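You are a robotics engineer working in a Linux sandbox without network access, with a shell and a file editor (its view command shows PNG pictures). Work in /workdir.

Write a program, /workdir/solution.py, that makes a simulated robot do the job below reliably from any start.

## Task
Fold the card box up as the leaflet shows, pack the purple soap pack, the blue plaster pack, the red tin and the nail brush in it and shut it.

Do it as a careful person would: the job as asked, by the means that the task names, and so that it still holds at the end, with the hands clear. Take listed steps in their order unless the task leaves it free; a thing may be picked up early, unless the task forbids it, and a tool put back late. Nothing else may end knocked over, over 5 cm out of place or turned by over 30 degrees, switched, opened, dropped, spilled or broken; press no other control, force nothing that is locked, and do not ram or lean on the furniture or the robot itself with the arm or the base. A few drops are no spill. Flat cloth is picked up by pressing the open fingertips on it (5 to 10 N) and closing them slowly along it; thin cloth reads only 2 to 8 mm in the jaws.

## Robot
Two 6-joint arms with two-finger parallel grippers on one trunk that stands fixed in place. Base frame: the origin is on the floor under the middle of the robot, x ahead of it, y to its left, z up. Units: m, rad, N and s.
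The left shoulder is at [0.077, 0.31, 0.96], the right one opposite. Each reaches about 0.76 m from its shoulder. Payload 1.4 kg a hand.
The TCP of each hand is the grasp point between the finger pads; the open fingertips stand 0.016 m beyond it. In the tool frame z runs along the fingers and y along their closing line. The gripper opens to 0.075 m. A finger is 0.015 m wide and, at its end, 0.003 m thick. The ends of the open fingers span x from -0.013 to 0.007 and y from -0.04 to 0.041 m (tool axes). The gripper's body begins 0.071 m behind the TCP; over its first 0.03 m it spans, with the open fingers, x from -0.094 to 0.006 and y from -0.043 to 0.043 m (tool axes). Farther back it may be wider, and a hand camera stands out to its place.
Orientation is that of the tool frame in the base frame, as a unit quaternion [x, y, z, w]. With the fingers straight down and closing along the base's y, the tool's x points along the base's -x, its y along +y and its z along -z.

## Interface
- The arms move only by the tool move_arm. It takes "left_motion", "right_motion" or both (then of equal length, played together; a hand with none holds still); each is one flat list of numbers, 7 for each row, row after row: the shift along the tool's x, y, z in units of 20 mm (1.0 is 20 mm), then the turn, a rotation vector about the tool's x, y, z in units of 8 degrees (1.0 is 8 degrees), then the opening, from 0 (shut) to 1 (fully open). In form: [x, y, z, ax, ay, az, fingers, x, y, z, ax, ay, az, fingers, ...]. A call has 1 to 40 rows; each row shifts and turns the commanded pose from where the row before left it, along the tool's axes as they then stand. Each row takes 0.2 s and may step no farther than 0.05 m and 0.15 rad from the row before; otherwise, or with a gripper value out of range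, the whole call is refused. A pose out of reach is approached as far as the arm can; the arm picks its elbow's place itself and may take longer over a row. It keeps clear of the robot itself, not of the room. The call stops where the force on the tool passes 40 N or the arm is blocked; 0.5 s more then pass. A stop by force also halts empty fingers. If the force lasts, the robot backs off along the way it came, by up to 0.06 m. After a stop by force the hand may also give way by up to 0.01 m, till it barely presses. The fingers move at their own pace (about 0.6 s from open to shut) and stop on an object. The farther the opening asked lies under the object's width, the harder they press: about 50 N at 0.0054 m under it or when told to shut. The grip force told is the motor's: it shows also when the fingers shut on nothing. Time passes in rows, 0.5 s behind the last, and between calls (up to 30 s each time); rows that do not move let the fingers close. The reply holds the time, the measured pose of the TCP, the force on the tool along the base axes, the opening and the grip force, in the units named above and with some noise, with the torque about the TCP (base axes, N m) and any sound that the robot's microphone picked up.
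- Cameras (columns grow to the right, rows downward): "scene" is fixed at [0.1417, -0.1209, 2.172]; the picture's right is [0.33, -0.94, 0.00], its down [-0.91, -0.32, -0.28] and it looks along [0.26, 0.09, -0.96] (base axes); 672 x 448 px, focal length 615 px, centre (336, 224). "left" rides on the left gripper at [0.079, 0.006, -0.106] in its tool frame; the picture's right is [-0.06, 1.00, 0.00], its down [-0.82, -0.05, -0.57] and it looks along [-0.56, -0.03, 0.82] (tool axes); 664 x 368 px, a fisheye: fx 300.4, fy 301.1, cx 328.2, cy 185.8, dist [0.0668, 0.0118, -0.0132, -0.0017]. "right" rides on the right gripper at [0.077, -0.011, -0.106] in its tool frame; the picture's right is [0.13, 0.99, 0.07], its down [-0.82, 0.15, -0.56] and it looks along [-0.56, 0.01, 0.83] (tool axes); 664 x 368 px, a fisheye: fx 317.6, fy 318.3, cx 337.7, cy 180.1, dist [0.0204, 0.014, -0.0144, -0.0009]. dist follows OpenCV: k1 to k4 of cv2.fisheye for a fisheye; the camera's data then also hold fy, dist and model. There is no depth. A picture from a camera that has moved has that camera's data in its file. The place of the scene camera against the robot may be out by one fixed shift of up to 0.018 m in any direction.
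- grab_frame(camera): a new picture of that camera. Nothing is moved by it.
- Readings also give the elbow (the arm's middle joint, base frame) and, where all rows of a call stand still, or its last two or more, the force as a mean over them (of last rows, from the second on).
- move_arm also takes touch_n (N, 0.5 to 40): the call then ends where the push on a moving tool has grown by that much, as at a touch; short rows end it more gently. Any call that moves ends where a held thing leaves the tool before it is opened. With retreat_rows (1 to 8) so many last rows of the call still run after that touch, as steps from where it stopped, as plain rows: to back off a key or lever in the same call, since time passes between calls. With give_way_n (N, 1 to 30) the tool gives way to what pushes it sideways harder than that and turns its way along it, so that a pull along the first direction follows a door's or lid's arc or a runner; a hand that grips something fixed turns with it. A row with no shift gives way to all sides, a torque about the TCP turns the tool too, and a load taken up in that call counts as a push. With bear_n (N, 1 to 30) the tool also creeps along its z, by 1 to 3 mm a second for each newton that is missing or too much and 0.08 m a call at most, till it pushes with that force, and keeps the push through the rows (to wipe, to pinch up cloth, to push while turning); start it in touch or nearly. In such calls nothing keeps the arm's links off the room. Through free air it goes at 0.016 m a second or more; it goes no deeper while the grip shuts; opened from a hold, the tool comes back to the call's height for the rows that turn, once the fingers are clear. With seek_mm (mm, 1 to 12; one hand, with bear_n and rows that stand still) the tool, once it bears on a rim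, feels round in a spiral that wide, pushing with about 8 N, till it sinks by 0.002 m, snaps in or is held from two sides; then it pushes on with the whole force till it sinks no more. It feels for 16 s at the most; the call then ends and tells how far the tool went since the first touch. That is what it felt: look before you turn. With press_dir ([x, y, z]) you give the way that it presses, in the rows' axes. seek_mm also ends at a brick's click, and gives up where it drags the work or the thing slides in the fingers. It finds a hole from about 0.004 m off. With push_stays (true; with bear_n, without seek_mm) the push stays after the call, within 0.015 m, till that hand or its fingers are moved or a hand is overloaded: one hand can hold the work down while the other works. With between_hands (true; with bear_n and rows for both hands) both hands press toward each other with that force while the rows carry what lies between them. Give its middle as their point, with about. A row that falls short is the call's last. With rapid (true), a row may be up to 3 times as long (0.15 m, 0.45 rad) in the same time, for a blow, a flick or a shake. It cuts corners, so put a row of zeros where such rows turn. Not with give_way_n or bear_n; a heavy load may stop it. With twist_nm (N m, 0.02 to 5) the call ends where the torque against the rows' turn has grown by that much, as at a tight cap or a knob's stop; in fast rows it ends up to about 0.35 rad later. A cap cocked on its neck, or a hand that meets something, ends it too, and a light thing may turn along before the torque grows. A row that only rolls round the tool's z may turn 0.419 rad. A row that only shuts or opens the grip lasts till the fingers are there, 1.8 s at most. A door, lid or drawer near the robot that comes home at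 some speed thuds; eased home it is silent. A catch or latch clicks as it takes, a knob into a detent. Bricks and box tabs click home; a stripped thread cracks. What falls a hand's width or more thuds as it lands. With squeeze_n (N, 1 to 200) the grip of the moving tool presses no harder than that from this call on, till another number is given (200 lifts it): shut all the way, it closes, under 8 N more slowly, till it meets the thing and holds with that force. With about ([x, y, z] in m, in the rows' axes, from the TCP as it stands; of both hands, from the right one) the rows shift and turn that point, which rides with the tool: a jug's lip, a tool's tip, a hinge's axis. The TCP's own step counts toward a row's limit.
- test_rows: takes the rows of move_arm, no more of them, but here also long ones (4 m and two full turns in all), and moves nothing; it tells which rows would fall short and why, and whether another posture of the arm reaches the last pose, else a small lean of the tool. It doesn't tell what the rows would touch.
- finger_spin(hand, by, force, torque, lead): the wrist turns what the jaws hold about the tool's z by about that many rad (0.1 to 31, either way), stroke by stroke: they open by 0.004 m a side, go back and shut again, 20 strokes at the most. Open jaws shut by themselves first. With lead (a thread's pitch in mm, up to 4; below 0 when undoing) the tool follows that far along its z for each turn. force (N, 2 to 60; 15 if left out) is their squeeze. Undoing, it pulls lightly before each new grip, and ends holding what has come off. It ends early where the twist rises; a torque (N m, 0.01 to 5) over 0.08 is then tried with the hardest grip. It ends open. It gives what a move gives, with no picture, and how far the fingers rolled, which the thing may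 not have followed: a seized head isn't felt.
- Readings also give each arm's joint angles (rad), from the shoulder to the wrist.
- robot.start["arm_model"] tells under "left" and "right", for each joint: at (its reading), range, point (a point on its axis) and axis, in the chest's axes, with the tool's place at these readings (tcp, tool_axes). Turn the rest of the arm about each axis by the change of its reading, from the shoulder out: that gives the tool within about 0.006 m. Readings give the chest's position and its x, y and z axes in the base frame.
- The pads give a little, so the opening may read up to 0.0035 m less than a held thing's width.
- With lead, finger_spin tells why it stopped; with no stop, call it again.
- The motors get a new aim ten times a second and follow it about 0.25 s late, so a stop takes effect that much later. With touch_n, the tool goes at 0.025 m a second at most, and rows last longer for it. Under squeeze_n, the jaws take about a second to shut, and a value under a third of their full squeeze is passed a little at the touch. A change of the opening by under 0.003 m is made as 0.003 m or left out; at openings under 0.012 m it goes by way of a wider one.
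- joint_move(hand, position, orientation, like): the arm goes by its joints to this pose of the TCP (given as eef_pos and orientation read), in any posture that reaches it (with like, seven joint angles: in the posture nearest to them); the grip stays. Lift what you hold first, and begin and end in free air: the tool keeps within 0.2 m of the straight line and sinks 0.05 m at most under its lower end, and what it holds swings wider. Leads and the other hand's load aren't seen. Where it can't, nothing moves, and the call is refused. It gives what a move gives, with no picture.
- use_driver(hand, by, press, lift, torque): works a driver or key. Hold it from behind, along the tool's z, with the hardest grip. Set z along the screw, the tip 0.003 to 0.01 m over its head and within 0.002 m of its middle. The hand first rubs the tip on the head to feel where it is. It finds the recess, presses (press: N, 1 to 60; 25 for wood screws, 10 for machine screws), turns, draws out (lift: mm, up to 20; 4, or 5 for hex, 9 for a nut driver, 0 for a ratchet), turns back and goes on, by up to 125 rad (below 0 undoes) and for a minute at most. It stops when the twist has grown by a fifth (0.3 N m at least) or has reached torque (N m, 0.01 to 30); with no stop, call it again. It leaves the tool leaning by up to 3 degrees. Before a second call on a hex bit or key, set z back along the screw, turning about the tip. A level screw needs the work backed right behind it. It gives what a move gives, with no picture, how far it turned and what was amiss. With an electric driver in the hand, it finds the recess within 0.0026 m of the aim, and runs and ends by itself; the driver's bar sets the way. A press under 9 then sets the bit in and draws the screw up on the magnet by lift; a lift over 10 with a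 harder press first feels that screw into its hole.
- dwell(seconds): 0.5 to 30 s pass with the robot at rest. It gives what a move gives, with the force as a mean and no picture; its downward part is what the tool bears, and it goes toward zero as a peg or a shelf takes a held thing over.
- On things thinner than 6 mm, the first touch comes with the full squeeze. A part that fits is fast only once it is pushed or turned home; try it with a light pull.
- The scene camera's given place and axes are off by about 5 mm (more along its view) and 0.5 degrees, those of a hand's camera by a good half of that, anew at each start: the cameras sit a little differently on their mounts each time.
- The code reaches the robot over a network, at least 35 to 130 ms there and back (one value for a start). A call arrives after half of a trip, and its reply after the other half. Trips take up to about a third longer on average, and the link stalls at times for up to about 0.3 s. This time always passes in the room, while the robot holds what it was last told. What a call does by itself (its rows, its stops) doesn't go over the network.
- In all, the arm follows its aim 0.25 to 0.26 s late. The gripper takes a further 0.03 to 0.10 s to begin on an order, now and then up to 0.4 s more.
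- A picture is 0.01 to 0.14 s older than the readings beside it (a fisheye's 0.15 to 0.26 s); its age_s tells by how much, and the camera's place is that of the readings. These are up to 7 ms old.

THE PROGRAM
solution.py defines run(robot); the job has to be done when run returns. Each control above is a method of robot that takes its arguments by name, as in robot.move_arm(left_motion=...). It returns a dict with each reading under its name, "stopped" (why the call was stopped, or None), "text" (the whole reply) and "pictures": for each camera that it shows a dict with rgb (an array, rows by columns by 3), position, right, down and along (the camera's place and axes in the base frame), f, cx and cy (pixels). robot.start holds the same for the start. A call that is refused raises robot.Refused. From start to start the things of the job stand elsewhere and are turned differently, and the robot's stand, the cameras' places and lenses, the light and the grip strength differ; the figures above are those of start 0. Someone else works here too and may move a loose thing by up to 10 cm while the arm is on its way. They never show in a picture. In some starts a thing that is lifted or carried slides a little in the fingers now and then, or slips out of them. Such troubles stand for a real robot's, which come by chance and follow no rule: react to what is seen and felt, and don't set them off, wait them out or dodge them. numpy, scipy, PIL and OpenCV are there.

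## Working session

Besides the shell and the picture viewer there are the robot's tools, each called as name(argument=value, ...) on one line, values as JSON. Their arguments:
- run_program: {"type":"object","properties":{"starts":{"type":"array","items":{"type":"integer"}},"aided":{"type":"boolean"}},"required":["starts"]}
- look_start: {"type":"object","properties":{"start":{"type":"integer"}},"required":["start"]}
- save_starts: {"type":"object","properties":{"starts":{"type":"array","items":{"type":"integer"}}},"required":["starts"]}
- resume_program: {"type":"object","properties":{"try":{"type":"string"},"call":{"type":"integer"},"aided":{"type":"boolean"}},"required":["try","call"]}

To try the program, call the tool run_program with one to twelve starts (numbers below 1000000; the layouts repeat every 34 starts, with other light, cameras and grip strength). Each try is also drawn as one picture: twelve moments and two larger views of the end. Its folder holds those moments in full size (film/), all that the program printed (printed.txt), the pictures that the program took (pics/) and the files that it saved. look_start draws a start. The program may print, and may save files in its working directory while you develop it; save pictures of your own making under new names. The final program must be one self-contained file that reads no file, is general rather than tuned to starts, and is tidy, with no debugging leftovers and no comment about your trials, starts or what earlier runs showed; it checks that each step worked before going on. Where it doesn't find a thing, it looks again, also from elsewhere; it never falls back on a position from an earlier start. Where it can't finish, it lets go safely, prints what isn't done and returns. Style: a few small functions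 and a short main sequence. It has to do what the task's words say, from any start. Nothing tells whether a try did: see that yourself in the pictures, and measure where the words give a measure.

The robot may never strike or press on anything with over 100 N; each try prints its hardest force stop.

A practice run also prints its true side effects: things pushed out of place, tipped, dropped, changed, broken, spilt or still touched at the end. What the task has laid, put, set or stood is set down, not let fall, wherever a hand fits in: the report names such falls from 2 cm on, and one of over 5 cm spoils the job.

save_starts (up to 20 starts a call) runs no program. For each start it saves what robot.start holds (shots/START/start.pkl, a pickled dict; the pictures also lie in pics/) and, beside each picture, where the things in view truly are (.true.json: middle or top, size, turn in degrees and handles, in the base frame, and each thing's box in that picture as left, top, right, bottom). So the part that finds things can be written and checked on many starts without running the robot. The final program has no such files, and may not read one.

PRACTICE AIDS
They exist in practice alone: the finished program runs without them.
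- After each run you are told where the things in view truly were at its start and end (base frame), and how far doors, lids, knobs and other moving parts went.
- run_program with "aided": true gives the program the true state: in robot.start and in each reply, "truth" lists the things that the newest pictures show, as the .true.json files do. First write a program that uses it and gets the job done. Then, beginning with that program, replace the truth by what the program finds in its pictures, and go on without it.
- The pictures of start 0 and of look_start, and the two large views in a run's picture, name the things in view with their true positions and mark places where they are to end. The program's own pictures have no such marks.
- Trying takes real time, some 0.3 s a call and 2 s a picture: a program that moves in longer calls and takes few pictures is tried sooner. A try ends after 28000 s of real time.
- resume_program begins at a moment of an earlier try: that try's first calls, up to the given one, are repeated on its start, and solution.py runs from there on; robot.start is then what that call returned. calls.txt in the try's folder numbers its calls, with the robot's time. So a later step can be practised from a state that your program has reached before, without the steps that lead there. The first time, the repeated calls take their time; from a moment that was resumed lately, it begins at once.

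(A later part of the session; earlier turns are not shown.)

```bash
cd /workdir/dev; ls; ls src; wc -l src/*; cat src/72_fold.py
```

```text
aid.py
b.py
b.sh
c1.py
c2.py
c3.py
c4.py
c5.py
cal.py
cal0.py
cal1.py
cal16.py
cal2.py
cam0.py
close.py
d.sh
dry.py
ds.sh
e1.py
edge.py
f1.py
f2.py
f3.py
feas.py
fin.py
fit0.py
lay.py
lg.py
meet.py
meet2.py
meet3.py
meet4.py
mont.py
off.py
old
p.sh
py
rep.py
self2.py
self3.py
show.py
src
st.sh
study.py
sum.py
t1.py
t2.py
t3.py
t4.py
t5.py
t6.py
te.sh
tev.py
top.py
v.sh
wing.py
10_kin.py
20_card.py
30_arm.py
40_sight.py
45_items.py
47_table.py
60_bench.py
65_survey.py
70_handle.py
72_fold.py
75_pack.py
78_shut.py
79_main.py
  142 src/10_kin.py
   85 src/20_card.py
  205 src/30_arm.py
  210 src/40_sight.py
  114 src/45_items.py
   53 src/47_table.py
  243 src/60_bench.py
  113 src/65_survey.py
  142 src/70_handle.py
  298 src/72_fold.py
  153 src/75_pack.py
   88 src/78_shut.py
   74 src/79_main.py
 1920 total


# ---------------------------------------------------------------- folding

PIN = 3  # how far from the crease the inner finger pins a panel


def on_face(radius, angle):
    return radius * cos(angle) - HALF * sin(angle), radius * sin(angle) + HALF * cos(angle)


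def crack(bench, name):
    """Pin a panel by its crease with one finger, clamp its edge with the other and rock it, so that it stays up a little more."""

    def way(along, flip, tilt):
        pose = astride(name, along, 0, flip)
        return [pose(DEPTH[name] + 14, -HALF, -48, -8), pose(3, 6, 42, tilt), pose(0, 70, 50, 0)]

    plan = bench.choose(product((-40, 0, 40), (1, -1), (46, 55)), way, [{name: 0}] * 2, lambda along, flip, tilt: abs(along) / 80 - tilt / 2,
                        on=carry(CREASE[name], 70 * X))
    arm, (along, flip, most), rest = plan.arm, plan.option, bench.angles[name]
    pose, span = astride(name, along, 0, flip), (DEPTH[name] - PIN) * cos(rest)

    def at(tilt, jaw, force):
        lever = -flip * span * (0.5 if tilt > -1 else 0.25)
        return step(bench.place @ pose(*on_face(PIN, rest + tilt + 3), span, tilt), jaw, -force * Z, lever)

    bench.begin(plan, 50)
    meet_edge(bench, arm, name, pose, flip, DEPTH[name] * cos(rest + 8) / cos(8), span + 2 + rest / 2, -8)
    arm.move(at(-3, span + 2, 24 - rest / 3), pace=2)
    arm.grip(0, 13)
    for tilt in np.linspace(2, most, 7):
        arm.move(at(tilt, 0, 24 - tilt / 7), pace=2)
        if arm.width < span - 14:
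            raise Trouble("the fingers lost the card's edge")
    bench.wait(15)
    bench.angles[name] = springs_to(rest + most + 3) + 5
    arm.move(at(bench.angles[name] - rest, 0, 21), pace=4)
    arm.release(50, span + 12)
    bench.end(plan, name)


def bend(bench, name):
    """Take a wall by its faces and bend it over in the jaws."""
    foot = CREASE[name][:3, 3]
    grasp = Grasp(bench, [name], 20, (-40, 0, 40), lambda most: [{name: angle} for angle in np.linspace(86, most, 4)], (140, 128, 116), on=foot)
    grasp.lead(grasp.states, 3, foot)
    bench.wait(10)
    grasp.lead(grasp.states[-2::-1], 1, foot)
    bench.angles[name] = springs_to(grasp.most)
    grasp.drop(name)


def raise_side(bench, name):
    if bench.angles[name] < 40:
        crack(bench, name)
    if bench.angles[name] > 26:
        bend(bench, name)


def tipped(name, angle):
    """The blank rolled up about this crease, with the crease's panel flat on the table."""
    return {name: angle, "tipped": rolled(name, angle)}


def tip_over(bench, name):
    """Take the blank by a side and roll it up over a panel that stays flat on the table. The other side has to be pinned for that."""
    walls, at, spots = [side for side in SIDES if side != name], carry(CREASE[name], 45 * X if name in SIDES else 58 * X), ()
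    if name in SIDES:
        bench.angles[name], spots = 0, carry(CREASE[name], [(18, along, HALF) for along in (0, 30, -30, 55, -55)]).tolist()

    def course(most):
        return [tipped(name, angle) | {side: wall for side in walls if spots} for angle, wall in np.linspace((0, 112), (most, 55), 6)]

    grasp = Grasp(bench, walls, 34, (-45, -20, 0, 20, 45), course, (105, 95, 85) if spots else (90, 80), on=at, spots=spots)
    if spots:
        bench.press(grasp.arm.other, grasp.plan.pin)
    grasp.lead(grasp.states[1:], (1, 3, 4, 4, 4) if spots else 3, CREASE[name][:3, 3] if spots else at)
    bench.wait(20)
    bent = [name, ("wing", name[1])] if spots else [name]
    bench.angles |= dict.fromkeys(bent, springs_to(grasp.most) + 4)
    grasp.lead(grasp.states[4:2:-1], 1)
    if spots:
        grasp.unpin(grasp.states[3])
    grasp.lead(grasp.states[2::-1], 1)
    grasp.drop(*bent, *walls)


def ray(angle):
    return np.array([cos(angle), 0, sin(angle)])


def spots_near(point, ys=(-160, -110, -40, 0, 40, 110, 170, 210, 250)):
    return sorted(product((-50, 0, 50), ys), key=lambda spot: length(spot - point[:2]))


def flatten(bench, name, most):
    """Plough a standing wall over and press it down, so that it springs back to upright."""
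    depth, rest, crease = DEPTH[name], bench.angles[name], CREASE[name]
    course = np.linspace(rest, most, 9)

    def stroke(along, heading, steepest, slant):
        """Poses and forces in the crease's frame; the side of the fingers that meets the wall overhangs by slope."""
        flank = atan(max(0.95 * cos(heading), 0) + 0.2 * abs(sin(heading)), 1)
        for angle in course:
            slope = min(steepest, angle - 25)
            tip = depth * ray(angle) - 17 * ray(max(angle, 90 + slope)) + 5 * ray(angle - 90) + along * Y
            aslant = max(0, 105 + slope - angle)
            force = ray(angle + 90 + aslant) * strain(name, angle, rest) / ((depth - 17 * (aslant < 10)) * cos(min(aslant, 70)))
            yield shift(*tip) @ turn(Y, flank - slope) @ turn(X, slant) @ turn(Z, 180 + heading) @ DOWN, force

    def way(*option):
        tips = [crease @ tip for tip, _ in stroke(*option)][::2]
        return tips + [shift(*(12 + 0.3 * max(75 - rest, 0)) * crease[:3, 0] + up * Z) @ tips[0] for up in (0, 45)]

    states = [{"tilt": name in WINGS, name: angle} for angle in course[::2]]
    options = product((0, 15 * name[1]) if name in WINGS else (-25, 25), range(-120, 121, 20), (25, 40), (-25, 0, 25))
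    spots = spots_near(carry(crease, -110 * X), (170, 210, 240) if name in WINGS else (-40, 0, 40, 110, -110))
    plan = bench.choose(options, way, states, lambda _, heading, slope, slant: abs(heading) / 30 - slope / 15 + abs(slant) / 12,
                        on=carry(crease, -5 * X), spots=spots)
    bench.begin(plan, 0, partial(bench.press, force=1.5 * crease[:3, 0] - FIRM * Z))
    arm, at = plan.arm, bench.place @ crease
    path = [step(at @ tip, 0, at[:3, :3] @ force) for tip, force in stroke(*plan.option)]
    arm.move(step(bench.place @ plan.way[-2], 0))
    arm.move(*path, pace=7)
    if most > 120:
        arm.insist(at[:3, :3] @ ray(most + 76))
    bench.wait(25)
    back = [tip for (tip, _, _), angle in zip(path, course) if angle > 65][::-1]
    arm.move(*(step(tip, 0) for tip in back), step(shift(*10 * at[:3, 0] + 50 * Z) @ back[-1], 0), pace=12)
    bench.angles[name] = max(82, springs_to(most) + 5)
    bench.angles |= {ear: -12 for ear in EARS if PARENT[ear] == name and most > 140}
    if name in WINGS:  # these are hard to judge from afar
        bench.look(arm, name)
    nearby = bench.angles[name] if name in WINGS else np.inf
    bench.end(plan, name)
    bench.angles[name] = min(bench.angles[name], nearby)


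BLADE = np.array([(x, y * t, -h) for h, t, xs in ((0, 2, (6, -5)), (20, 5.5, (6, -24))) for x in xs for y in (1, -1)])


def fold_ear(bench, name, most):
    """Sweep an ear round with the shut fingers, while the other hand holds its wall."""
    _, s, end = name
    rest, wall = bench.angles[name], PARENT[name]
    course = np.linspace(rest, most, 9)
    ears = [bench.frames({name: angle, wall: 86})[name] for angle in course]

    def stroke(heading, follow, toward, lean):
        for angle, ear in zip(course, ears):
            normal = ear[:3, 2]
            style = turn((-sin(toward), cos(toward), 0), lean) @ turn(Z, 90 * end + heading + follow * s * end * (angle - 90)) @ DOWN
            blade = carry(style, BLADE)
            tip = carry(ear, (40, -s * end * 38, -HALF)) - blade.mean(0) - normal * ((blade - blade.mean(0)) @ normal).max()
            yield shift(*tip) @ style, normal * (angle - max(rest, springs_to(angle))) / 45

    def way(*option):
        tips = [tip for tip, _ in stroke(*option)][::2]
        return tips + [shift(*-14 * ears[0][:3, 2] * (1, 1, 0) + up * Z) @ tips[0] for up in (0, 45)]

    leans = [(0, 0), *product(range(0, 360, 45), (15, 30))]
    options = [(heading, follow, *lean) for heading, follow, lean in product(range(-90, 91, 30), (0, 0.6), leans)]
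    grips = [[clasp(30, -s * end * along, slant, flip) for slant in sorted(range(-60, 61, 10), key=abs) for flip in (1, -1) if slant * flip < 50]
             for along in (25, 40, 55)]
    holds = [[bench.frames({wall: 86})[wall] @ grip for grip in row if clears_ears(grip)] for row in grips]
    plan = bench.choose(options, way, [{name: angle} for angle in course[::2]],
                        lambda heading, follow, _, lean: abs(heading) / 15 - 3 * follow + lean / 8,
                        [bench.lid_arm() if end > 0 else bench.lid_arm().other], spots=holds)
    bench.begin(plan, 0, bench.clamp)
    path = [step(bench.place @ tip, 0, bench.place[:3, :3] @ force) for tip, force in stroke(*plan.option)]
    plan.arm.move(step(bench.place @ plan.way[-2], 0))
    plan.arm.move(*path, pace=7)
    bench.wait(20)
    plan.arm.move(*(step(tip, 0) for tip, _, _ in path[:4:-1]), step(shift(z=50) @ path[4][0], 0), pace=12)
    bench.angles[name] = springs_to(most) + 5
    bench.end(plan, name, wall)


ROLL = ("front", "rim", "inner")
TABS = [(x, -82, 0) for x in (-60, 60)]


def curl(bench, name):
    """Twist the inner wall, which stands out into the air, with the front wall nearly on the table."""
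    rest, foot = bench.angles["front"], CREASE["front"][:3, 3]

    def course(most):
        stages = (rest, 0), (25, 45), (15, 85), (15, most), (20, springs_to(most)), (rest - 10, springs_to(most) + 5)
        return [{"front": low, name: angle} for low, angle in stages]

    grasp = Grasp(bench, ["inner"], 52, (-25, 0, 25), course, (108, 100), on=foot)
    grasp.lead(grasp.states[1:4], 1, foot)
    bench.wait(10)
    grasp.lead(grasp.states[4:])
    bench.angles |= grasp.states[-1]
    grasp.drop("front", name)


def roll_front(bench):
    """One finger raises the front wall and rolls it over the ears, till the jaws are round both layers."""
    crease, (front, rim, inner) = CREASE["front"], (bench.angles[part] for part in ROLL)
    stages = [(front, rim, inner, -55, 0, 0), (70, rim, inner, -55, 0.7, 0.5), (86, rim, inner, -45, 0.8, 1.5), (82, 62, 45, -35, -0.5, 2.5),
              (80, 68, 57, None, -1, 4), (81, 72, 70, None, -1, 3), (84, 72, 83, None, 0, 0)]

    def stroke(slant, flip):
        pose = astride("front", 0, slant, flip)
        for *angles, tilt, inward, down in stages:
            face = inverse(crease) @ bench.frames(dict(zip(ROLL, angles)))["inner"]
            tip, width = carry(face, (33, 0, -HALF)), 55
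            if tilt is None:
                span = 22 * ray(angles[0]) + HALF * X - tip
                width, tilt = length(span), min(atan(span[2], span[0]), angles[0] - 90)
            yield pose(tip[0], tip[2], width, tilt), width, crease[:3, :3] @ (-inward, 0, -down)

    def way(*option):
        tips = [point[0] for point in stroke(*option)]
        foot = astride("front", 0, *option)(-21, 7, 24, 0)
        return tips + [foot] + [shift(*crease[:3, :3] @ (out, 0, up)) @ tips[0] for out, up in ((35, 0), (55, 50))]

    states = [dict(zip(ROLL, stage)) for stage in stages] + [LOCKED]
    plan = bench.choose(product((-20, 0, 20), (1, -1)), way, states, lambda slant, flip: abs(slant) / 5, on=TABS, spots=[(0, y) for y in (30, 45, 60)])
    bench.begin(plan, 50, partial(bench.press, force=-2 * Y - FIRM * Z))
    arm, inward = plan.arm, bench.place[:3, 1]
    arm.move(step(bench.place @ plan.way[-2], 50))
    for k, (tip, width, force) in enumerate(stroke(*plan.option)):
        arm.move(step(bench.place @ tip, width * (width > 12), bench.place[:3, :3] @ force, -plan.option[1] * width / 2), pace=5, squeeze_n=30)
        if arm.width < 1:
            raise Trouble("the fingers slid off the wall")
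        if k > 2:
            arm.insist(inward, 3, 2)
            arm.insist(-inward, 3, 2)
    arm.move(step(arm.pose, 24, 2 * inward))
    return plan


def rim_presses():
    """Poses with the flat of a finger on top of the rolled wall."""
    styles = sorted(product((-40, -20, 0, 20, 40), (45, 55, 65), (-30, 0, 30), (1, -1)), key=lambda s: abs(s[0]) / 2 + abs(s[1] - 57) + abs(s[2]) / 3)
    hands = np.array([turn(Z, 90 + toward) @ turn(Y, lean) @ turn(X, slant) @ shift(-4, 0, -12) @ turn(Z, 90 * flip) @ DOWN
                      for toward, lean, slant, flip in styles])
    return [shift(x, -76, 55) @ hands for x in (-50, 50, -62, 62, -74, 74)]


def straddle_front(bench):
    """Put the jaws round a front wall that stands rolled already."""

    def way(slant, flip):
        return [astride("front", 0, slant, flip)(-32, z, 44, 0) for z in (7, 90)]

    plan = bench.choose(product((-20, 0, 20), (1, -1)), way, [{}], lambda slant, flip: abs(slant) / 5, on=TABS, spots=rim_presses(), late=True, back=50)
    bench.begin(plan._replace(pin=None), 44)
    plan.arm.move(step(bench.place @ plan.way[0], 44), pace=10)
    return plan


def lock_front(bench, name):
    """Pinch the foot of the rolled wall together and seat its tabs. Where they drag on the bottom, pinch again lower down."""
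    plan = (straddle_front if sum(bench.angles[part] for part in ROLL) > 240 else roll_front)(bench)
    arm, pose, jaw = plan.arm, astride("front", 0, *plan.option), 24
    bench.angles |= LOCKED
    for _ in range(5):
        arm.move(step(arm.target, jaw, arm.load[:3]), step(bench.place @ pose(3 - jaw, 6, jaw, 0), jaw, 2 * bench.place[:3, 1] - 4 * Z), pace=5)
        arm.insist(-Z, tries=3)
        arm.move(step(arm.pose, jaw), step(bench.place @ pose(-8, 4, 10, 0), 0, -3 * Z), pace=3, squeeze_n=30)
        bench.wait(4)
        if arm.width < 11:
            break
        jaw = arm.width + 5
    seat_tabs(bench, arm)
    arm.release(75, JAW)
    bench.end(plan._replace(pin=None), name, *SIDES, *EARS[2:])


def seat_tabs(bench, holder):
    """The other hand presses on the rolled wall, while this one holds its foot, till the tabs click into the bottom."""
    arm = holder.other
    if arm.load.any():
        arm.lift()
    pin = bench.find_pin(arm, rim_presses(), [{}], bench.place, holder.balls(holder.joints), back=50)[1]
    bench.press(arm, pin, -4 * Z, 50)
    for force, jaw in ((9, 13), (13, 13), (13, 0), (17, 13), (17, 0), (21, 13), (21, 16)):
        if not bench.latched and arm.lag[2] > -15:
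            arm.move(step(arm.target, 2, -force * Z, at=carry(arm.target, -12 * Z)))
            holder.grip(jaw, 30)
    arm.move(step(arm.pose, 2), step(shift(z=10) @ arm.pose, 2), step(bench.place @ bench.over(pin, 50), 2), pace=10)
    bench.park(arm)


def twist(bench, name, most):
    """Crease a panel of the raised lid by turning it in the jaws, while the other hand pins the bottom."""
    states = [{name: angle} for angle in (*np.linspace(50, most, 4), springs_to(most) + 5)]
    stand_level(bench)
    grasp = Grasp(bench, [name], 22, (0, 25 * name[1]) if name in WINGS else (-30, 0, 30), lambda _: states, pinned=True,
                  arms=[bench.lid_arm()], spots=[(0, 0), (0, -20), (0, -40)])
    grasp.lead(states)
    bench.angles |= states[-1]
    grasp.drop(name)
```

```bash
cd /workdir/dev; cat src/78_shut.py src/79_main.py
```

```text
# ---------------------------------------------------------------- shutting

SWING = [{"back": 90, "lid": angle} for angle in (30, 45, 58)]


def swing_lid(bench):
    """One hand braces the front wall. The other, wide open, pushes the back wall up with one finger and tips the lid over with the other."""
    arm, frames = bench.lid_arm(), bench.frames()
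    lid = np.linspace(frames["lid"][:3, 3], frames["flap"][:3, 3])
    low = lid[-1, 2] < 125
    start = lid[-1, 1] - 30 if low else lid[lid[:, 2] < 125, 1].max() + 30
    jaws = [73] * 4 + [73 * (not low)] * 3

    def plough(lean, slant, flip):
        course = [(84, 35, lean), (84, 35, 54), (84, 35, 42), (start + 25 - 100 * low, 35, lean)]
        course += [(start + back, z, lean) for back, z in ((25 * (not low), 35), (55, 35), (70, 70))]
        return [shift(0, y, z) @ turn(Z, 90) @ turn(Y, tilt) @ turn(X, slant) @ shift(-jaw / 2) @ turn(Z, -90 * flip) @ DOWN
                for (y, z, tilt), jaw in zip(course, jaws)]

    def brace(lean, slant, heading):
        tip = shift(0, -86, 25) @ turn(Z, -90) @ turn(Y, lean) @ turn(X, slant) @ turn(Z, heading) @ DOWN
        return [tip] * len(SWING) + [shift(0, -out, up) @ tip for out, up in ((20, 0), (40, 125))]

    plan = bench.choose(product((62, 70), range(-40, 41, 20), (1, -1)), plough, SWING, lambda lean, slant, flip: abs(slant) / 10 - lean / 3, [arm])
    prop = bench.choose(product((35, 50), (-20, 0, 20), range(-180, 180, 30)), brace, SWING, lambda lean, slant, heading: abs(slant) / 10,
                        [arm.other], False)
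    bench.begin(prop, 0)
    bench.approach(arm, plan.way[-1], jaws[-1])
    (*_, stop, before, over), tips, back = bench.place @ prop.way, bench.place @ plan.way, bench.place[:3, 1]
    arm.other.move(step(before, 0), step(stop, 0), pace=10)
    arm.move(*(step(tip, jaw) for tip, jaw in zip(tips[:2:-1], jaws[:2:-1])), pace=12)
    bench.angles |= SWING[-1]
    for tip in tips[:3]:
        together({arm: [step(tip, 73, -3.5 * back)], arm.other: [step(stop, 0, 3 * back)]}, pace=6)
    together({arm: [step(arm.target, 73, -2 * Z)], arm.other: [step(stop, 0)]}, pace=6)
    arm.other.move(step(before, 0), step(over, 0), pace=10)
    if length(arm.lag) > 14:
        raise Trouble("the lid doesn't swing over")


def bear_down(bench, arm):
    """Hold the lid down till its crease has set. Gives the angle by which it is felt to stand open."""
    arm.insist(-Z, 1)
    bench.wait(30)
    bench.angles |= {"back": 88, "lid": 92, "flap": 88}
    return max(arm.lag[2] / 2, 0)


def tuck_flap(bench):
    """The free hand rests one fingertip on the lid and leads the flap in behind the front wall with the other.
    Then it turns that finger away and presses the lid down flush."""
    backstop = bench.lid_arm()
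    points = [(62, 35, 0, 28, 60), (66, 6, 0, 28, 60), (72, 6, 0, 28, 60), (78, 6, 0, 28, 60), (80, 6, 0, 22, 66), (80, 6, 0, 10, 74),
              (82, 6, 0, -8, 74), (90, 6, 0, -12, 74), (90, 6, 50, -12, 74), (56, 45, 30, 28, 60)]

    def way(pitch, flip):
        return [bench.frames({"back": 90, "lid": lid, "flap": 0})["flap"] @ shift(out - 65.5, 0, -HALF - up) @ turn(-Y, 90 + lean)
                @ shift(z=-jaw / 2) @ clasp(0, 0, 180 + pitch, flip) for lid, out, up, lean, jaw in points]

    plan = bench.choose(product(range(-30, 31, 15), (1, -1)), way, [{"lid": point[0]} for point in points], lambda pitch, flip: abs(pitch) / 10,
                        [backstop.other], False)
    arm = plan.arm
    bench.approach(arm, plan.way[-1], 60)
    back = bench.place[:3, 1]
    for tip, (lid, out, _, lean, jaw) in zip(bench.place @ plan.way, points[:-2]):
        squeeze = (out < 10) * (4 if lean > 25 else 2) * back
        together({arm: [step(tip, jaw, squeeze - (lid - 58) / 8 * Z)], backstop: [step(backstop.target, 73, -squeeze)]}, pace=6)
        if arm.lag[2] > 14:
            raise Trouble("the lid doesn't go down")
        if lid == 66:
            arm.insist(back, 3, 3)
    ajar = bear_down(bench, arm)
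    together({arm: [step(bench.place @ plan.way[-2], 74)], backstop: [step(backstop.target, 73)]}, pace=8)
    backstop.release(60, 73)
    bench.end(plan, "lid")
    bench.angles["lid"] -= ajar


def press_lid(bench):
    """Press the lid down flush with the walls."""
    idle = bench.lid_arm()
    pin = bench.find_pin(idle.other, [(0, -45, 52)], [FLAT], bench.place)[1]
    bench.press(idle.other, pin, 0 * Z)
    ajar = bear_down(bench, idle.other)
    bench.end(Plan(0, idle, None, None, pin), "lid")
    bench.angles["lid"] -= ajar


# ---------------------------------------------------------------- the job


def until(bench, done, task, stroke, *args):
    """Do a stroke till it is seen to have worked; after trouble, take the hands away and look at everything again."""
    for _ in range(10):
        if done():
            return
        try:
            lost = [item for item in bench.items if item.place is None]
            if lost:
                find_items(bench, lost)
            clear_table(bench, [bench.place])
            stroke(bench, *args)
        except (Trouble, bench.robot.Refused) as trouble:
            print(f"{task}: {trouble}")
            bench.withdraw()
            bench.look(bench.arms[0], *(name for name in HINGE if bench.angles[name] or name in args))
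    if not done():
        raise Trouble(f"could not {task}")


def fold(bench, stroke, name, least, *args):
    until(bench, lambda: bench.angles[name] >= least, f"fold {name}", stroke, name, *args)


def fold_tray(bench):
    near, far = sorted(SIDES, key=lambda name: (bench.place @ CREASE[name])[0, 3])
    fold(bench, raise_side, far, 66)
    fold(bench, tip_over, near, 38)
    for side in (near, far):
        fold(bench, flatten, side, 79, 148)
    for ear in EARS:
        fold(bench, fold_ear, ear, 79 + 3 * ear[2], 140 + 5 * ear[2])
    for side in (near, far):
        fold(bench, flatten, side, 74, 102)
    fold(bench, tip_over, "front", 33)
    fold(bench, curl, "rim", 40)
    until(bench, lambda: bench.latched, "lock the front wall", lock_front, "inner")


def fold_lid(bench):
    fold(bench, tip_over, "back", 30)
    for wing in WINGS:
        fold(bench, twist, wing, 42, 120)
    fold(bench, twist, "flap", 48, 122)
    for wing in WINGS:
        fold(bench, flatten, wing, 86, 160)


def shut(bench):
    if length((bench.place - bench.home())[:3, 3]) > 130:
        slide(bench, bench.better_place(lambda place: AMPLE))
    swing_lid(bench)
    tuck_flap(bench)


def run(robot):
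    bench, left = Bench(robot), "folded, packed or shut"
    try:
        survey(bench)
        fold_tray(bench)
        fold_lid(bench)
        left = "packed or shut"
        for item in bench.items:
            until(bench, lambda: item.packed, f"pack the {item.name}", pack, item)
        left = "shut"
        until(bench, lambda: bench.angles["back"] + bench.angles["lid"] > 160, "tuck the lid in", shut)
        until(bench, lambda: bench.angles["back"] + bench.angles["lid"] > 174, "press the lid down", press_lid)
    except (Trouble, robot.Refused) as trouble:
        bench.withdraw()
        print(f"The box is not {left}: {trouble}")
```

```bash
cd /workdir/dev; cat src/30_arm.py src/60_bench.py
```

```text
# ---------------------------------------------------------------- moving an arm

STIFFNESS = np.radians([80, 80, 80, 10, 10, 10])  # N m a degree
FRICTION = np.array([0.2, 0.18, 0.77, 0.63, 0.63, 0.5])  # degrees that a joint trails its aim
PLAY = np.array([0.17, 0.07, 0.04, 0.04, 0.05, 0.05])  # degrees that a link trails its motor
FLEX = np.array([0.05, 0.05, 0.05, 0.37, 0.37, 0.37])  # degrees a N m
SAG = np.array([0, 1.4, 0.8, 3.7, 5.7, 0])  # degrees for each metre that a joint holds the hand out


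def step(tip, jaw, force=(0, 0, 0), lever=0.0, at=None):
    """A point of a path; the force is exerted at that point, or that far from the middle along the closing line."""
    return tip, jaw, np.r_[force, np.cross(lever * tip[:3, 1] if at is None else at - tip[:3, 3], force) / 1000]


class Arm:
    """One arm. Its soft joints are aimed ahead by their friction and by the load that is wanted."""

    def __init__(self, robot, side):
        self.robot, self.side, self.other, self.adrift, self.clicks = robot, side, None, True, 0
        self.zero, self.base, self.mount = np.zeros(6), np.eye(4), np.eye(4)  # errors of the readings, the stand and the camera's place
        self.restart(robot.start)
        self.jaw = self.width

    def correct(self, errors):
        self.zero, self.mount = errors[:6], nudge(errors[12:15], errors[15:])
        self.base = nudge(shoulder(self.side) + errors[6:9], errors[9:12]) @ shift(*-shoulder(self.side))

    def read(self, reply):
        self.reply, self.motors, self.width = reply, joints_of(reply, self.side), 1000 * reply[self.side + "_width"]
        self.joints = self.motors + self.slack(self.motors)

    def restart(self, reply):
        self.lead, self.load = np.zeros(6), np.zeros(6)
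        self.read(reply)
        self.aim, self.goal = tip_of(reply, self.side), self.joints

    def tip(self, joints):
        return self.base @ link_frames(self.side, joints + self.zero)[-1]

    @property
    def pose(self):
        return self.tip(self.joints)

    @property
    def target(self):
        return self.tip(self.goal)

    @property
    def lag(self):
        return (self.pose - self.target)[:3, 3]

    def camera(self, view):
        return self.tip(view.joints) @ view.mount @ self.mount

    def solve(self, tips):
        joints = solve_joints(self.side, inverse(self.base) @ tips) - self.zero
        elbow = (joints[..., 2] + 64) / 2
        distrust = 3 * max(abs(self.zero[3]) - 2, 0)  # an arm with large errors is stretched far only as a last resort
        elbow = np.maximum(elbow - distrust, np.minimum(elbow, 1 + elbow / 15))
        return joints, np.minimum(np.minimum(joints - LOW, HIGH - joints).min(-1), elbow)

    def balls(self, joints):
        frames = link_frames(self.side, joints + self.zero)
        return carry(self.base, np.stack([carry(frames[int(b[0])], b[1:4]) for b in BULK], axis=-2))

    def sees(self, joints, points):
        """The share of these points that the hand's camera has in sight past the fingers."""
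        x, y, z = np.moveaxis(carry(inverse(self.tip(joints)), points) - LENS, -1, 0)
        return ((abs(atan(-x, z) - 26) < 17) & (atan(abs(y), np.hypot(x, z)) < 50)).mean(-1)

    def levers(self, joints, at=(0, 0, 0)):
        """The joints' torques for each unit of force and moment at this point of the hand."""
        *frames, tip = link_frames(self.side, joints)
        axes = np.stack([frame[..., :3, :3] @ axis for frame, (_, axis) in zip(frames, LINKS)], axis=-2)
        spans = np.stack([carry(tip, at) - frame[..., :3, 3] for frame in frames], axis=-2)
        return np.concatenate([np.cross(axes, spans) / 1000, axes], axis=-1)

    def slack(self, joints):
        """How far the links stand off their motors: by their weight, by the play in the gears and by the load."""
        sag = SAG * self.levers(joints, (-44, 0, -112))[:, 2]
        return -sag - PLAY * np.clip(self.lead / FRICTION, -1, 1) - FLEX * (self.levers(joints) @ self.load)

    def drag(self, joints):
        """The shoulder's friction grows with the weight that it holds out."""
        frames = link_frames(self.side, joints)
        spans = [length((frames[k][:3, 3] - shoulder(self.side))[:2]) - 20 for k in (2, 3, 4, 6)]
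        return FRICTION + np.eye(6)[1] * abs(np.dot(spans, (1.2, 0.48, 1.2, 0.34))) / 1000

    def aim_for(self, tip, load):
        joints = self.solve(tip)[0]
        drag = self.drag(joints)
        self.lead = np.clip(self.lead + 10 * (joints - self.goal), np.minimum(-drag, self.lead), np.maximum(drag, self.lead))
        self.goal, self.load = joints, load
        aim = joints - self.slack(joints) + self.lead + self.levers(joints) @ load / STIFFNESS
        return link_frames(self.side, np.clip(aim, LOW, HIGH))[-1]

    def note(self, reply):
        self.clicks += reply.get("heard", "").count("click")
        for arm in (self, self.other):
            (arm.restart if reply["stopped"] else arm.read)(reply)
            arm.adrift |= bool(reply["stopped"])
        if reply["stopped"]:
            raise Trouble(reply["stopped"])

    def regain(self):
        """Make the commanded pose known again, after a call that was cut short."""
        tool = self.aim @ inverse(TIP)
        self.note(self.robot.joint_move(hand=self.side, position=(tool[:3, 3] / 1000).tolist(),
                                        orientation=Rotation.from_matrix(tool[:3, :3]).as_quat().tolist(),
                                        like=self.reply[self.side + "_joint angles"]))
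        self.adrift = False

    def send(self, aims, **options):
        play({self: aims}, **options)

    def move(self, *path, **options):
        together({self: path}, **options)

    def grip(self, jaw, squeeze=200):
        self.send([(self.aim, jaw)] * 3, squeeze_n=squeeze)

    def release(self, back=40, jaw=30):
        if self.load.any():
            self.send([(self.aim, max(self.jaw, self.width + 1))])
        self.move(step(self.target, max(self.jaw, self.width)), step(self.target, jaw), step(self.target @ shift(z=-back), jaw), pace=8, squeeze_n=200)

    def lift(self, height=70):
        jaw = self.jaw or 30
        self.move(step(self.pose, jaw), step(shift(z=height) @ self.pose, jaw), pace=10)

    def insist(self, direction, within=2, tries=8):
        """Push harder in this direction till the fingertips get there."""
        for _ in range(tries):
            lack = -self.lag @ direction
            if lack < within:
                return
            self.move((self.target, self.jaw, self.load + np.r_[direction * min(0.2 * lack + 0.3, 1.5), 0, 0, 0]))

    def push(self):
        """The force that the fingertips exert, from how far the joints trail."""
        weight = 1 / (self.drag(self.joints) * STIFFNESS)
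        torque = (solve_joints(self.side, self.aim) - self.motors - self.lead) * STIFFNESS
        return np.linalg.lstsq(self.levers(self.joints)[:, :3] * weight[:, None], torque * weight, rcond=None)[0]

    def stance(self, points, lean=0, sway=0, roll=0):
        """Fingers down at these points, leaning back toward the shoulder and sideways, and rolled."""
        x, y, z = np.moveaxis(np.asarray(points, float), -1, 0)
        bearing = atan(y - shoulder(self.side)[1], x - shoulder(self.side)[0])
        return shift(x, y, z) @ turn(Z, bearing) @ turn(-Y, lean) @ turn(X, sway) @ turn(Z, roll) @ DOWN


def play(aims, **options):
    """Play equally long lists of (aim, jaw), one for each arm that moves, as rows."""
    rows, trail, first = {arm: [] for arm in aims}, {arm: [arm.aim] for arm in aims}, next(iter(aims))
    for point in zip(*aims.values()):
        ways = [TIP @ inverse(arm.aim) @ aim @ inverse(TIP) for arm, (aim, _) in zip(aims, point)]
        count = int(max(max(length(way[:3, 3]) / 45, length(turn_of(way)) / 8) for way in ways)) + 1
        for arm, way, (aim, jaw) in zip(aims, ways, point):
            marks = between(np.eye(4), way, count + 1)
            for part in inverse(marks[:-1]) @ marks[1:]:
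                rows[arm].append([*part[:3, 3] / 20, *turn_of(part) / 8, np.clip(jaw / JAW, 0, 1)])
            trail[arm] += list(arm.aim @ inverse(TIP) @ marks[1:] @ TIP)
            arm.aim, arm.jaw = aim, jaw
    for k in range(0, len(rows[first]), 40):
        reply = first.robot.move_arm(**{arm.side + "_motion": np.ravel(rows[arm][k:k + 40]).tolist() for arm in aims}, **options)
        if "left the tool" in (reply["stopped"] or ""):  # also said when card gives way in the jaws: go on
            for arm in (first, first.other):
                arm.aim, arm.adrift = tip_of(reply, arm.side), True
            near = np.argmin([length((aim - first.aim)[:3].ravel() * np.tile((50, 50, 50, 1), 3)) for aim, _ in aims[first]])
            if first.other not in aims and first.other.load.any():
                first.other.send([(first.other.aim_for(first.other.target, first.other.load), first.other.jaw)])
            return play({arm: rest[near:] for arm, rest in aims.items()}, **options)
        first.note(reply)
        if short := re.search(r"(\w+) hand out of reach.*?\(row (\d+).*?short by ([\d.]+) m", reply["text"]):
            return cut_short(trail, short[1], k + int(short[2]), 1000 * float(short[3]), options)


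def cut_short(trail, side, row, lack, options):
    """A call ended in this row, with one hand lacking that much. If the aims are nearly reached, that will do."""
    for arm, aims in trail.items():
        stride = length((aims[row] - aims[row - 1])[:3, 3])
        arm.aim = blend(aims[row], aims[row - 1], (arm.side == side) * lack / max(stride, lack, 1))
        arm.goal, arm.adrift = arm.joints, True
    if any(length((arm.aim - aims[-1])[:3, 3]) > 40 for arm, aims in trail.items()):
        raise Trouble(f"the {side} hand fell short")
    arm.note(arm.robot.move_arm(**{arm.side + "_motion": [0] * 6 + [min(arm.jaw / JAW, 1)] for arm in trail}, **options))


def together(paths, pace=25, **options):
    """The arms go through their steps in straight lines and in time with each other, pace mm a row."""
    fine = {arm: [(arm.target, arm.jaw, arm.load)] for arm in paths}
    for steps in zip(*paths.values()):
        count = 0
        for way, (tip, jaw, _) in zip(fine.values(), steps):
            gap = inverse(way[-1][0]) @ tip
            count = max(count, length(gap[:3, 3]) / pace, abs(jaw - way[-1][1]) / pace, length(turn_of(gap)) / min(6, pace))
        for way, (tip, jaw, load) in zip(fine.values(), steps):
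            tip0, jaw0, load0 = way[-1]
            way += [(blend(tip0, tip, k), jaw0 + k * (jaw - jaw0), load0 + k * (load - load0)) for k in np.linspace(0, 1, int(count) + 2)[1:]]
    for arm, way in fine.items():
        if arm.solve(np.array([tip for tip, _, _ in way[1:]]))[1].min() < -5.5:
            raise Trouble(f"out of the {arm.side} hand's reach")
    play({arm: [(arm.aim_for(tip, load), jaw) for tip, jaw, load in way[1:] + way[-1:]] for arm, way in fine.items()}, **options)


# ---------------------------------------------------------------- the two arms at the table

TUCKED = np.array([0.0, 0, 5, -12, 0, 0])  # hand drawn in and up
PARKED = np.array([38.0, 0, 0, 0, -20, -80])  # from there, out of the way with the camera on the table's middle
PLATE = (180, np.inf, 895)  # front and top of what the arms stand on
TRUNK = (-30, 0, 0)
SPAN = 620  # how far out to the sides the arms may go
STANCES = np.array(sorted(product((5, 20, 35, 50, 60), (-40, -20, 0, 20, 40), range(-105, 106, 35)),  # lean, sway and roll of a pinning hand
                          key=lambda stance: length(np.divide(stance, (20, 20, 100)))))
CLEAR, AMPLE = 5.0, 14.0  # mm of room (or thirds of a degree to a joint's end) that do, and that are plenty
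FIRM = 12  # N with which a hand pins the blank
Plan = namedtuple("Plan", "score arm option way pin")


def arm_distance(points, balls):
    """How far these points are from an arm, given by its balls in any number of postures."""
    return (cdist(points.reshape(-1, 3), balls.reshape(-1, 3)) - np.resize(RADIUS, balls.size // 3)).min(-1).reshape(points.shape[:-1])


class Bench:
    """The arms, and what is known of the blank and the table."""

    def __init__(self, robot):
        self.robot, self.arms = robot, [Arm(robot, side) for side in SIDE]
        self.arms[0].other, self.arms[1].other = self.arms[::-1]
        self.place, self.angles = shift(420, -60, 740), dict(FLAT)
        self.table, self.scene, self.items, self.views = None, None, [Item(name) for name in KINDS], []

    def snap(self, arm):
        """A view from this arm's hand, or with None from the scene camera."""
        camera = arm.side if arm else "scene"
        view = View(self.robot.grab_frame(camera=camera)["pictures"][camera])
        if arm:
            view.joints, view.mount = arm.joints, inverse(link_frames(arm.side, arm.motors)[-1]) @ view.pose
            view.pose = arm.camera(view)
        elif self.scene is not None:
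            view.pose = self.scene
        return view

    def snap_all(self):
        return [self.snap(owner) for owner in (None, *self.arms)]

    def look(self, arm, *changed):
        """Find the blank's place, as this hand has it, and its angles; those of the changed creases may be far from what is expected."""
        self.wait(0.5)
        self.views = [self.snap(owner) for owner in (arm, arm.other, None)]
        fixed, place = LOCKED if self.latched else {}, shift(z=HALF + (self.table.edge - self.place)[2, 3]) @ self.place
        self.place, self.angles = track(self.views, place, self.angles | fixed, changed, fixed)

    def frames(self, state=None, place=np.eye(4)):
        return panel_frames(place, self.angles | (state or {}))

    def wait(self, seconds):
        self.arms[0].note(self.robot.dwell(seconds=seconds))

    @property
    def latched(self):
        return any(arm.clicks for arm in self.arms)

    def lid_arm(self):
        return max(self.arms, key=lambda arm: SIDE[arm.side] * self.place[1, 1])

    def home(self):
        """Where most steps are easy: in the middle, with the lid turned a little toward the robot."""
        side = SIDE[self.lid_arm().side]
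        return shift(420, -60 * side, self.place[2, 3]) @ turn(Z, 90 - 80 * side)

    def room(self, arm, joints, place, state=None, fingers=True, avoid=None):
        """The least room round the arm in these postures: to the table, the robot, the card and the balls to avoid."""
        count = len(RADIUS) - 3 * (not fingers)
        balls, radius = arm.balls(joints)[..., :count, :], RADIUS[:count]
        raised = {k: f for k, f in self.frames(state).items() if carry(f, OUTLINE[k])[:, 2].max() > 6}
        gaps = [card_distance(carry(inverse(place), balls), raised), self.table.distance(balls), SPAN - abs(balls[..., 1]),
                balls[..., 2] - place[2, 3] + 30 * (np.arange(count) >= len(RADIUS) - 3), length(np.maximum(balls - PLATE, 0)),
                length((balls - shoulder(arm.side))[..., :2]) - 70 + np.maximum(balls[..., 2] - 1060, 200 * (BULK[:count, 0] == 1)),
                length((balls - shoulder(arm.other.side))[..., :2]) - 130, length((balls - TRUNK)[..., :2]) - 80]
        if avoid is not None:
            gaps.append(arm_distance(balls, avoid) - 15)
        return (np.min(gaps, axis=0) - radius).min(-1)

    def rate(self, arm, ways, states, place, **checks):
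        """The room that each way (poses in the blank's frame, one for each state of the card, further ones for the first) leaves this arm."""
        joints, margin = arm.solve(place @ ways)
        score = np.minimum(3 * margin.min(-1), AMPLE)
        for k, state in zip(range(ways.shape[1]), states + states[:1] * ways.shape[1]):
            ok = score > 0
            if ok.any():
                score[ok] = np.minimum(score[ok], self.room(arm, joints[ok, k], place, state, **checks))
        return score

    def over(self, tips, back=0):
        """These poses at one spot, raised clear of the card there and drawn back."""
        card, spot = card_points(self.frames()), np.reshape(tips, (-1, 4, 4))[0, :3, 3]
        return shift(z=card[length((card - spot)[:, :2]) < 25, 2].max(initial=50) + 30 - spot[2]) @ tips @ shift(z=-back)

    def find_pin(self, arm, spots, states, place, avoid=None, late=False, back=0):
        """The room and the pose for a hand that holds the blank at one of these spots: points to press on, or lists of poses; the first are best.
        If late, it comes when the arm to avoid is in its first posture already."""
        best = 0, None
        for spot in spots:
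            if fingers := np.ndim(spot) == 1:
                spot = inverse(place) @ arm.stance(carry(place, (*spot, HALF)[:3]), *STANCES.T)
            tips = np.array(spot)[:, None]
            if self.table.margin((place @ spot[0])[:3, 3]) > 12:
                joints = arm.solve(place @ spot)[0]
                aimed = arm.balls(joints - fingers * FIRM * arm.levers(joints)[..., 2] / STIFFNESS)
                gaps = np.minimum(length(np.maximum(aimed - PLATE, 0)) + 15, np.inf if avoid is None else arm_distance(aimed, avoid) - 10)
                score = np.min([self.rate(arm, np.repeat(tips, len(states), 1), states, place, fingers=fingers, avoid=avoid),
                                self.rate(arm, self.over(tips, back), [{}], place, avoid=avoid[0] if late else None), (gaps - RADIUS).min(-1)], axis=0)
                k = np.argmax(score - np.linspace(0, 2, len(score)))
                if score[k] > best[0] + 1:
                    best = score[k], spot[k]
                if best[0] > AMPLE - 2:
                    break
        return best

    def choose(self, options, way, states, cost, arms=None, may_slide=True, on=(), spots=(), **pinning):
        """The best plan for a stroke, with the points "on" over the table and the other hand holding one of the spots, if any.
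        Where nothing suits, the blank is first slid elsewhere."""
        options, arms = list(options), arms or self.arms
        ways, costs = np.array([way(*option) for option in options]), np.array([cost(*option) for option in options])

        def best(place):
            score = np.array([self.rate(arm, ways, states, place, fingers=False) for arm in arms])
            footing = self.table.margin(place[:3, 3]) - 30 if may_slide else AMPLE
            score = np.minimum(score, self.table.margin(carry(place, np.reshape(on, (-1, 3)))).min(initial=footing))
            order = np.argsort(costs - score + 10 * np.maximum(CLEAR - score, 0), axis=None)[:6 if spots else 1]
            plan = Plan(0, *[None] * 4)
            for a, k in zip(*np.unravel_index(order, score.shape)):
                arm, room, pin = arms[a], score[a, k], None
                if spots and room > plan.score + 2:
                    room, pin = self.find_pin(arm.other, spots, states, place, arm.balls(arm.solve(place @ ways[k])[0]), **pinning)
                if min(room, score[a, k]) > plan.score + 2:
                    plan = Plan(min(room, score[a, k]), arm, options[k], ways[k], pin)
            return plan

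        for least in (CLEAR, 1):
            if may_slide and best(self.place).score < least:
                slide(self, self.better_place(lambda place: best(place).score))
        plan = best(self.place)
        if not plan.score:
            raise Trouble("no hand gets there")
        return plan

    def better_place(self, score):
        """A place that the blank can be slid to, near home, with a good score."""
        dx, dy, yaw = np.array(list(product(range(-100, 101, 20), range(-180, 181, 30), range(-56, 57, 8)))).T
        places, card = shift(dx, dy) @ self.home() @ turn(Z, yaw), card_points(self.frames())[::3]
        remote = sum(weight * length(carry(places, card) - carry(at, card)).mean(-1) for weight, at in ((2, self.home()), (1, self.place)))
        best = 0, None
        for tried, place in enumerate(place for place in places[np.argsort(remote)] if self.table.takes(card, between(self.place, place))):
            best = max(best, (score(place), place), key=lambda pair: pair[0])
            if best[0] > max(AMPLE - 2 - tried / 20, CLEAR):
                break
        if best[1] is None:
            raise Trouble("no place on the table suits")
        return best[1]

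    def travel(self, arm, tip, jaw):
        """Go through free air, drawing the hand in as far as that takes, or swinging it round under the other arm."""
        if arm.adrift:
            arm.restart(arm.reply)
        start, end = arm.goal, arm.solve(tip)[0]
        tucks = [[j + tuck * (TUCKED - j) * (0, 1, 1, 1, 1, 0) for j in (start, end)] for tuck in (0, 0.2, 0.4, 0.7, 1)]
        swings, best = [[np.r_[(start[0] + end[0]) / 2, j[1:]]] for j in (start, end)], None
        for corners in tucks + swings:
            path = np.concatenate([np.linspace(a, b, int(abs(b - a).max() / 5) + 2)[1:] for a, b in zip([start] + corners, corners + [end])])
            room = self.room(arm, path, self.place, avoid=arm.other.balls(arm.other.joints))
            if best is None or room.min() > best[0] + 2:
                best = room.min(), path
            if room.min() >= min(25, room[0] - 1, room[-1] - 1):
                break
        arm.move(*(step(pose, jaw) for pose in arm.tip(best[1])), pace=45)
        if arm.adrift:
            with suppress(self.robot.Refused):
                arm.regain()

    def park(self, *arms):
        for arm in arms or self.arms:
            rest = TUCKED + PARKED * SIDE[arm.side]
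            if arm.adrift or abs(arm.goal - rest).max() > 8:
                self.travel(arm, arm.tip(rest), arm.jaw)

    def approach(self, arm, tip, jaw):
        """Bring a hand to this pose over the blank, and see from there that the blank is still in its place."""
        place = self.place
        self.travel(arm, place @ tip, jaw)
        self.look(arm)
        if length(((self.place - place) @ tip)[:3, 3]) > 22:
            raise Trouble("the box has moved")
        if arm.joints[2] < -15:
            self.place = trimmed(self.views[0], self.place, self.angles)

    def press(self, arm, pin, force=-FIRM * Z, back=0):
        """Bring the shut fingers down to this pose on the blank, from that far back, and press with this force."""
        if pin is None:
            raise Trouble("no hand gets there")
        self.approach(arm, self.over(pin, back), 2)
        tip = self.place @ pin
        arm.move(step(shift(z=12) @ tip, 2), pace=15)
        arm.move(step(tip, 2), step(tip, 2, self.place[:3, :3] @ force), pace=6)

    def take(self, arm, tip, jaw):
        arm.move(step(tip, jaw), pace=12)
        arm.grip(0)
        if arm.width < 1:
            raise Trouble("the jaws missed the card")

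    def clamp(self, arm, pin):
        self.approach(arm, self.over(pin), 40)
        self.take(arm, self.place @ pin, 40)

    def begin(self, plan, jaw, hold=None):
        """Set the holding hand, if any, and bring the working hand to the last pose of its way, which is where it starts from."""
        if plan.pin is None:
            self.park(plan.arm.other)
        else:
            self.park(plan.arm)
            (hold or self.press)(plan.arm.other, plan.pin)
            self.angles["tilt"] = int(plan.pin[1, 3] > CREASE["back"][1, 3] and self.angles["back"] > 15)
        self.approach(plan.arm, plan.way[-1], jaw)

    def end(self, plan, *changed):
        """Take both hands away and see what has come of a stroke."""
        self.park(plan.arm)
        if plan.pin is not None:
            plan.arm.other.lift()
        self.park()
        self.look(plan.arm, *changed)

    def withdraw(self):
        """Let go and take both hands away, from wherever they are; a hand that pins the blank goes last."""
        low = sorted((arm for arm in self.arms if arm.pose[2, 3] < self.place[2, 3] + 250), key=lambda arm: length(arm.load))
        for arm in (arm for arm in low * 2 if arm in low):
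            with suppress(Trouble, self.robot.Refused):
                arm.move(step(arm.pose, min(arm.jaw, arm.width)), step(arm.pose, min(arm.width + 20, JAW)), pace=8)
                arm.move(*(step(shift(z=20) @ arm.target @ shift(z=-back), JAW) for back in (10, 65)), pace=12, squeeze_n=200)
                low.remove(arm)
        for arm in self.arms * 2:
            with suppress(Trouble, self.robot.Refused):
                self.park(arm)
```

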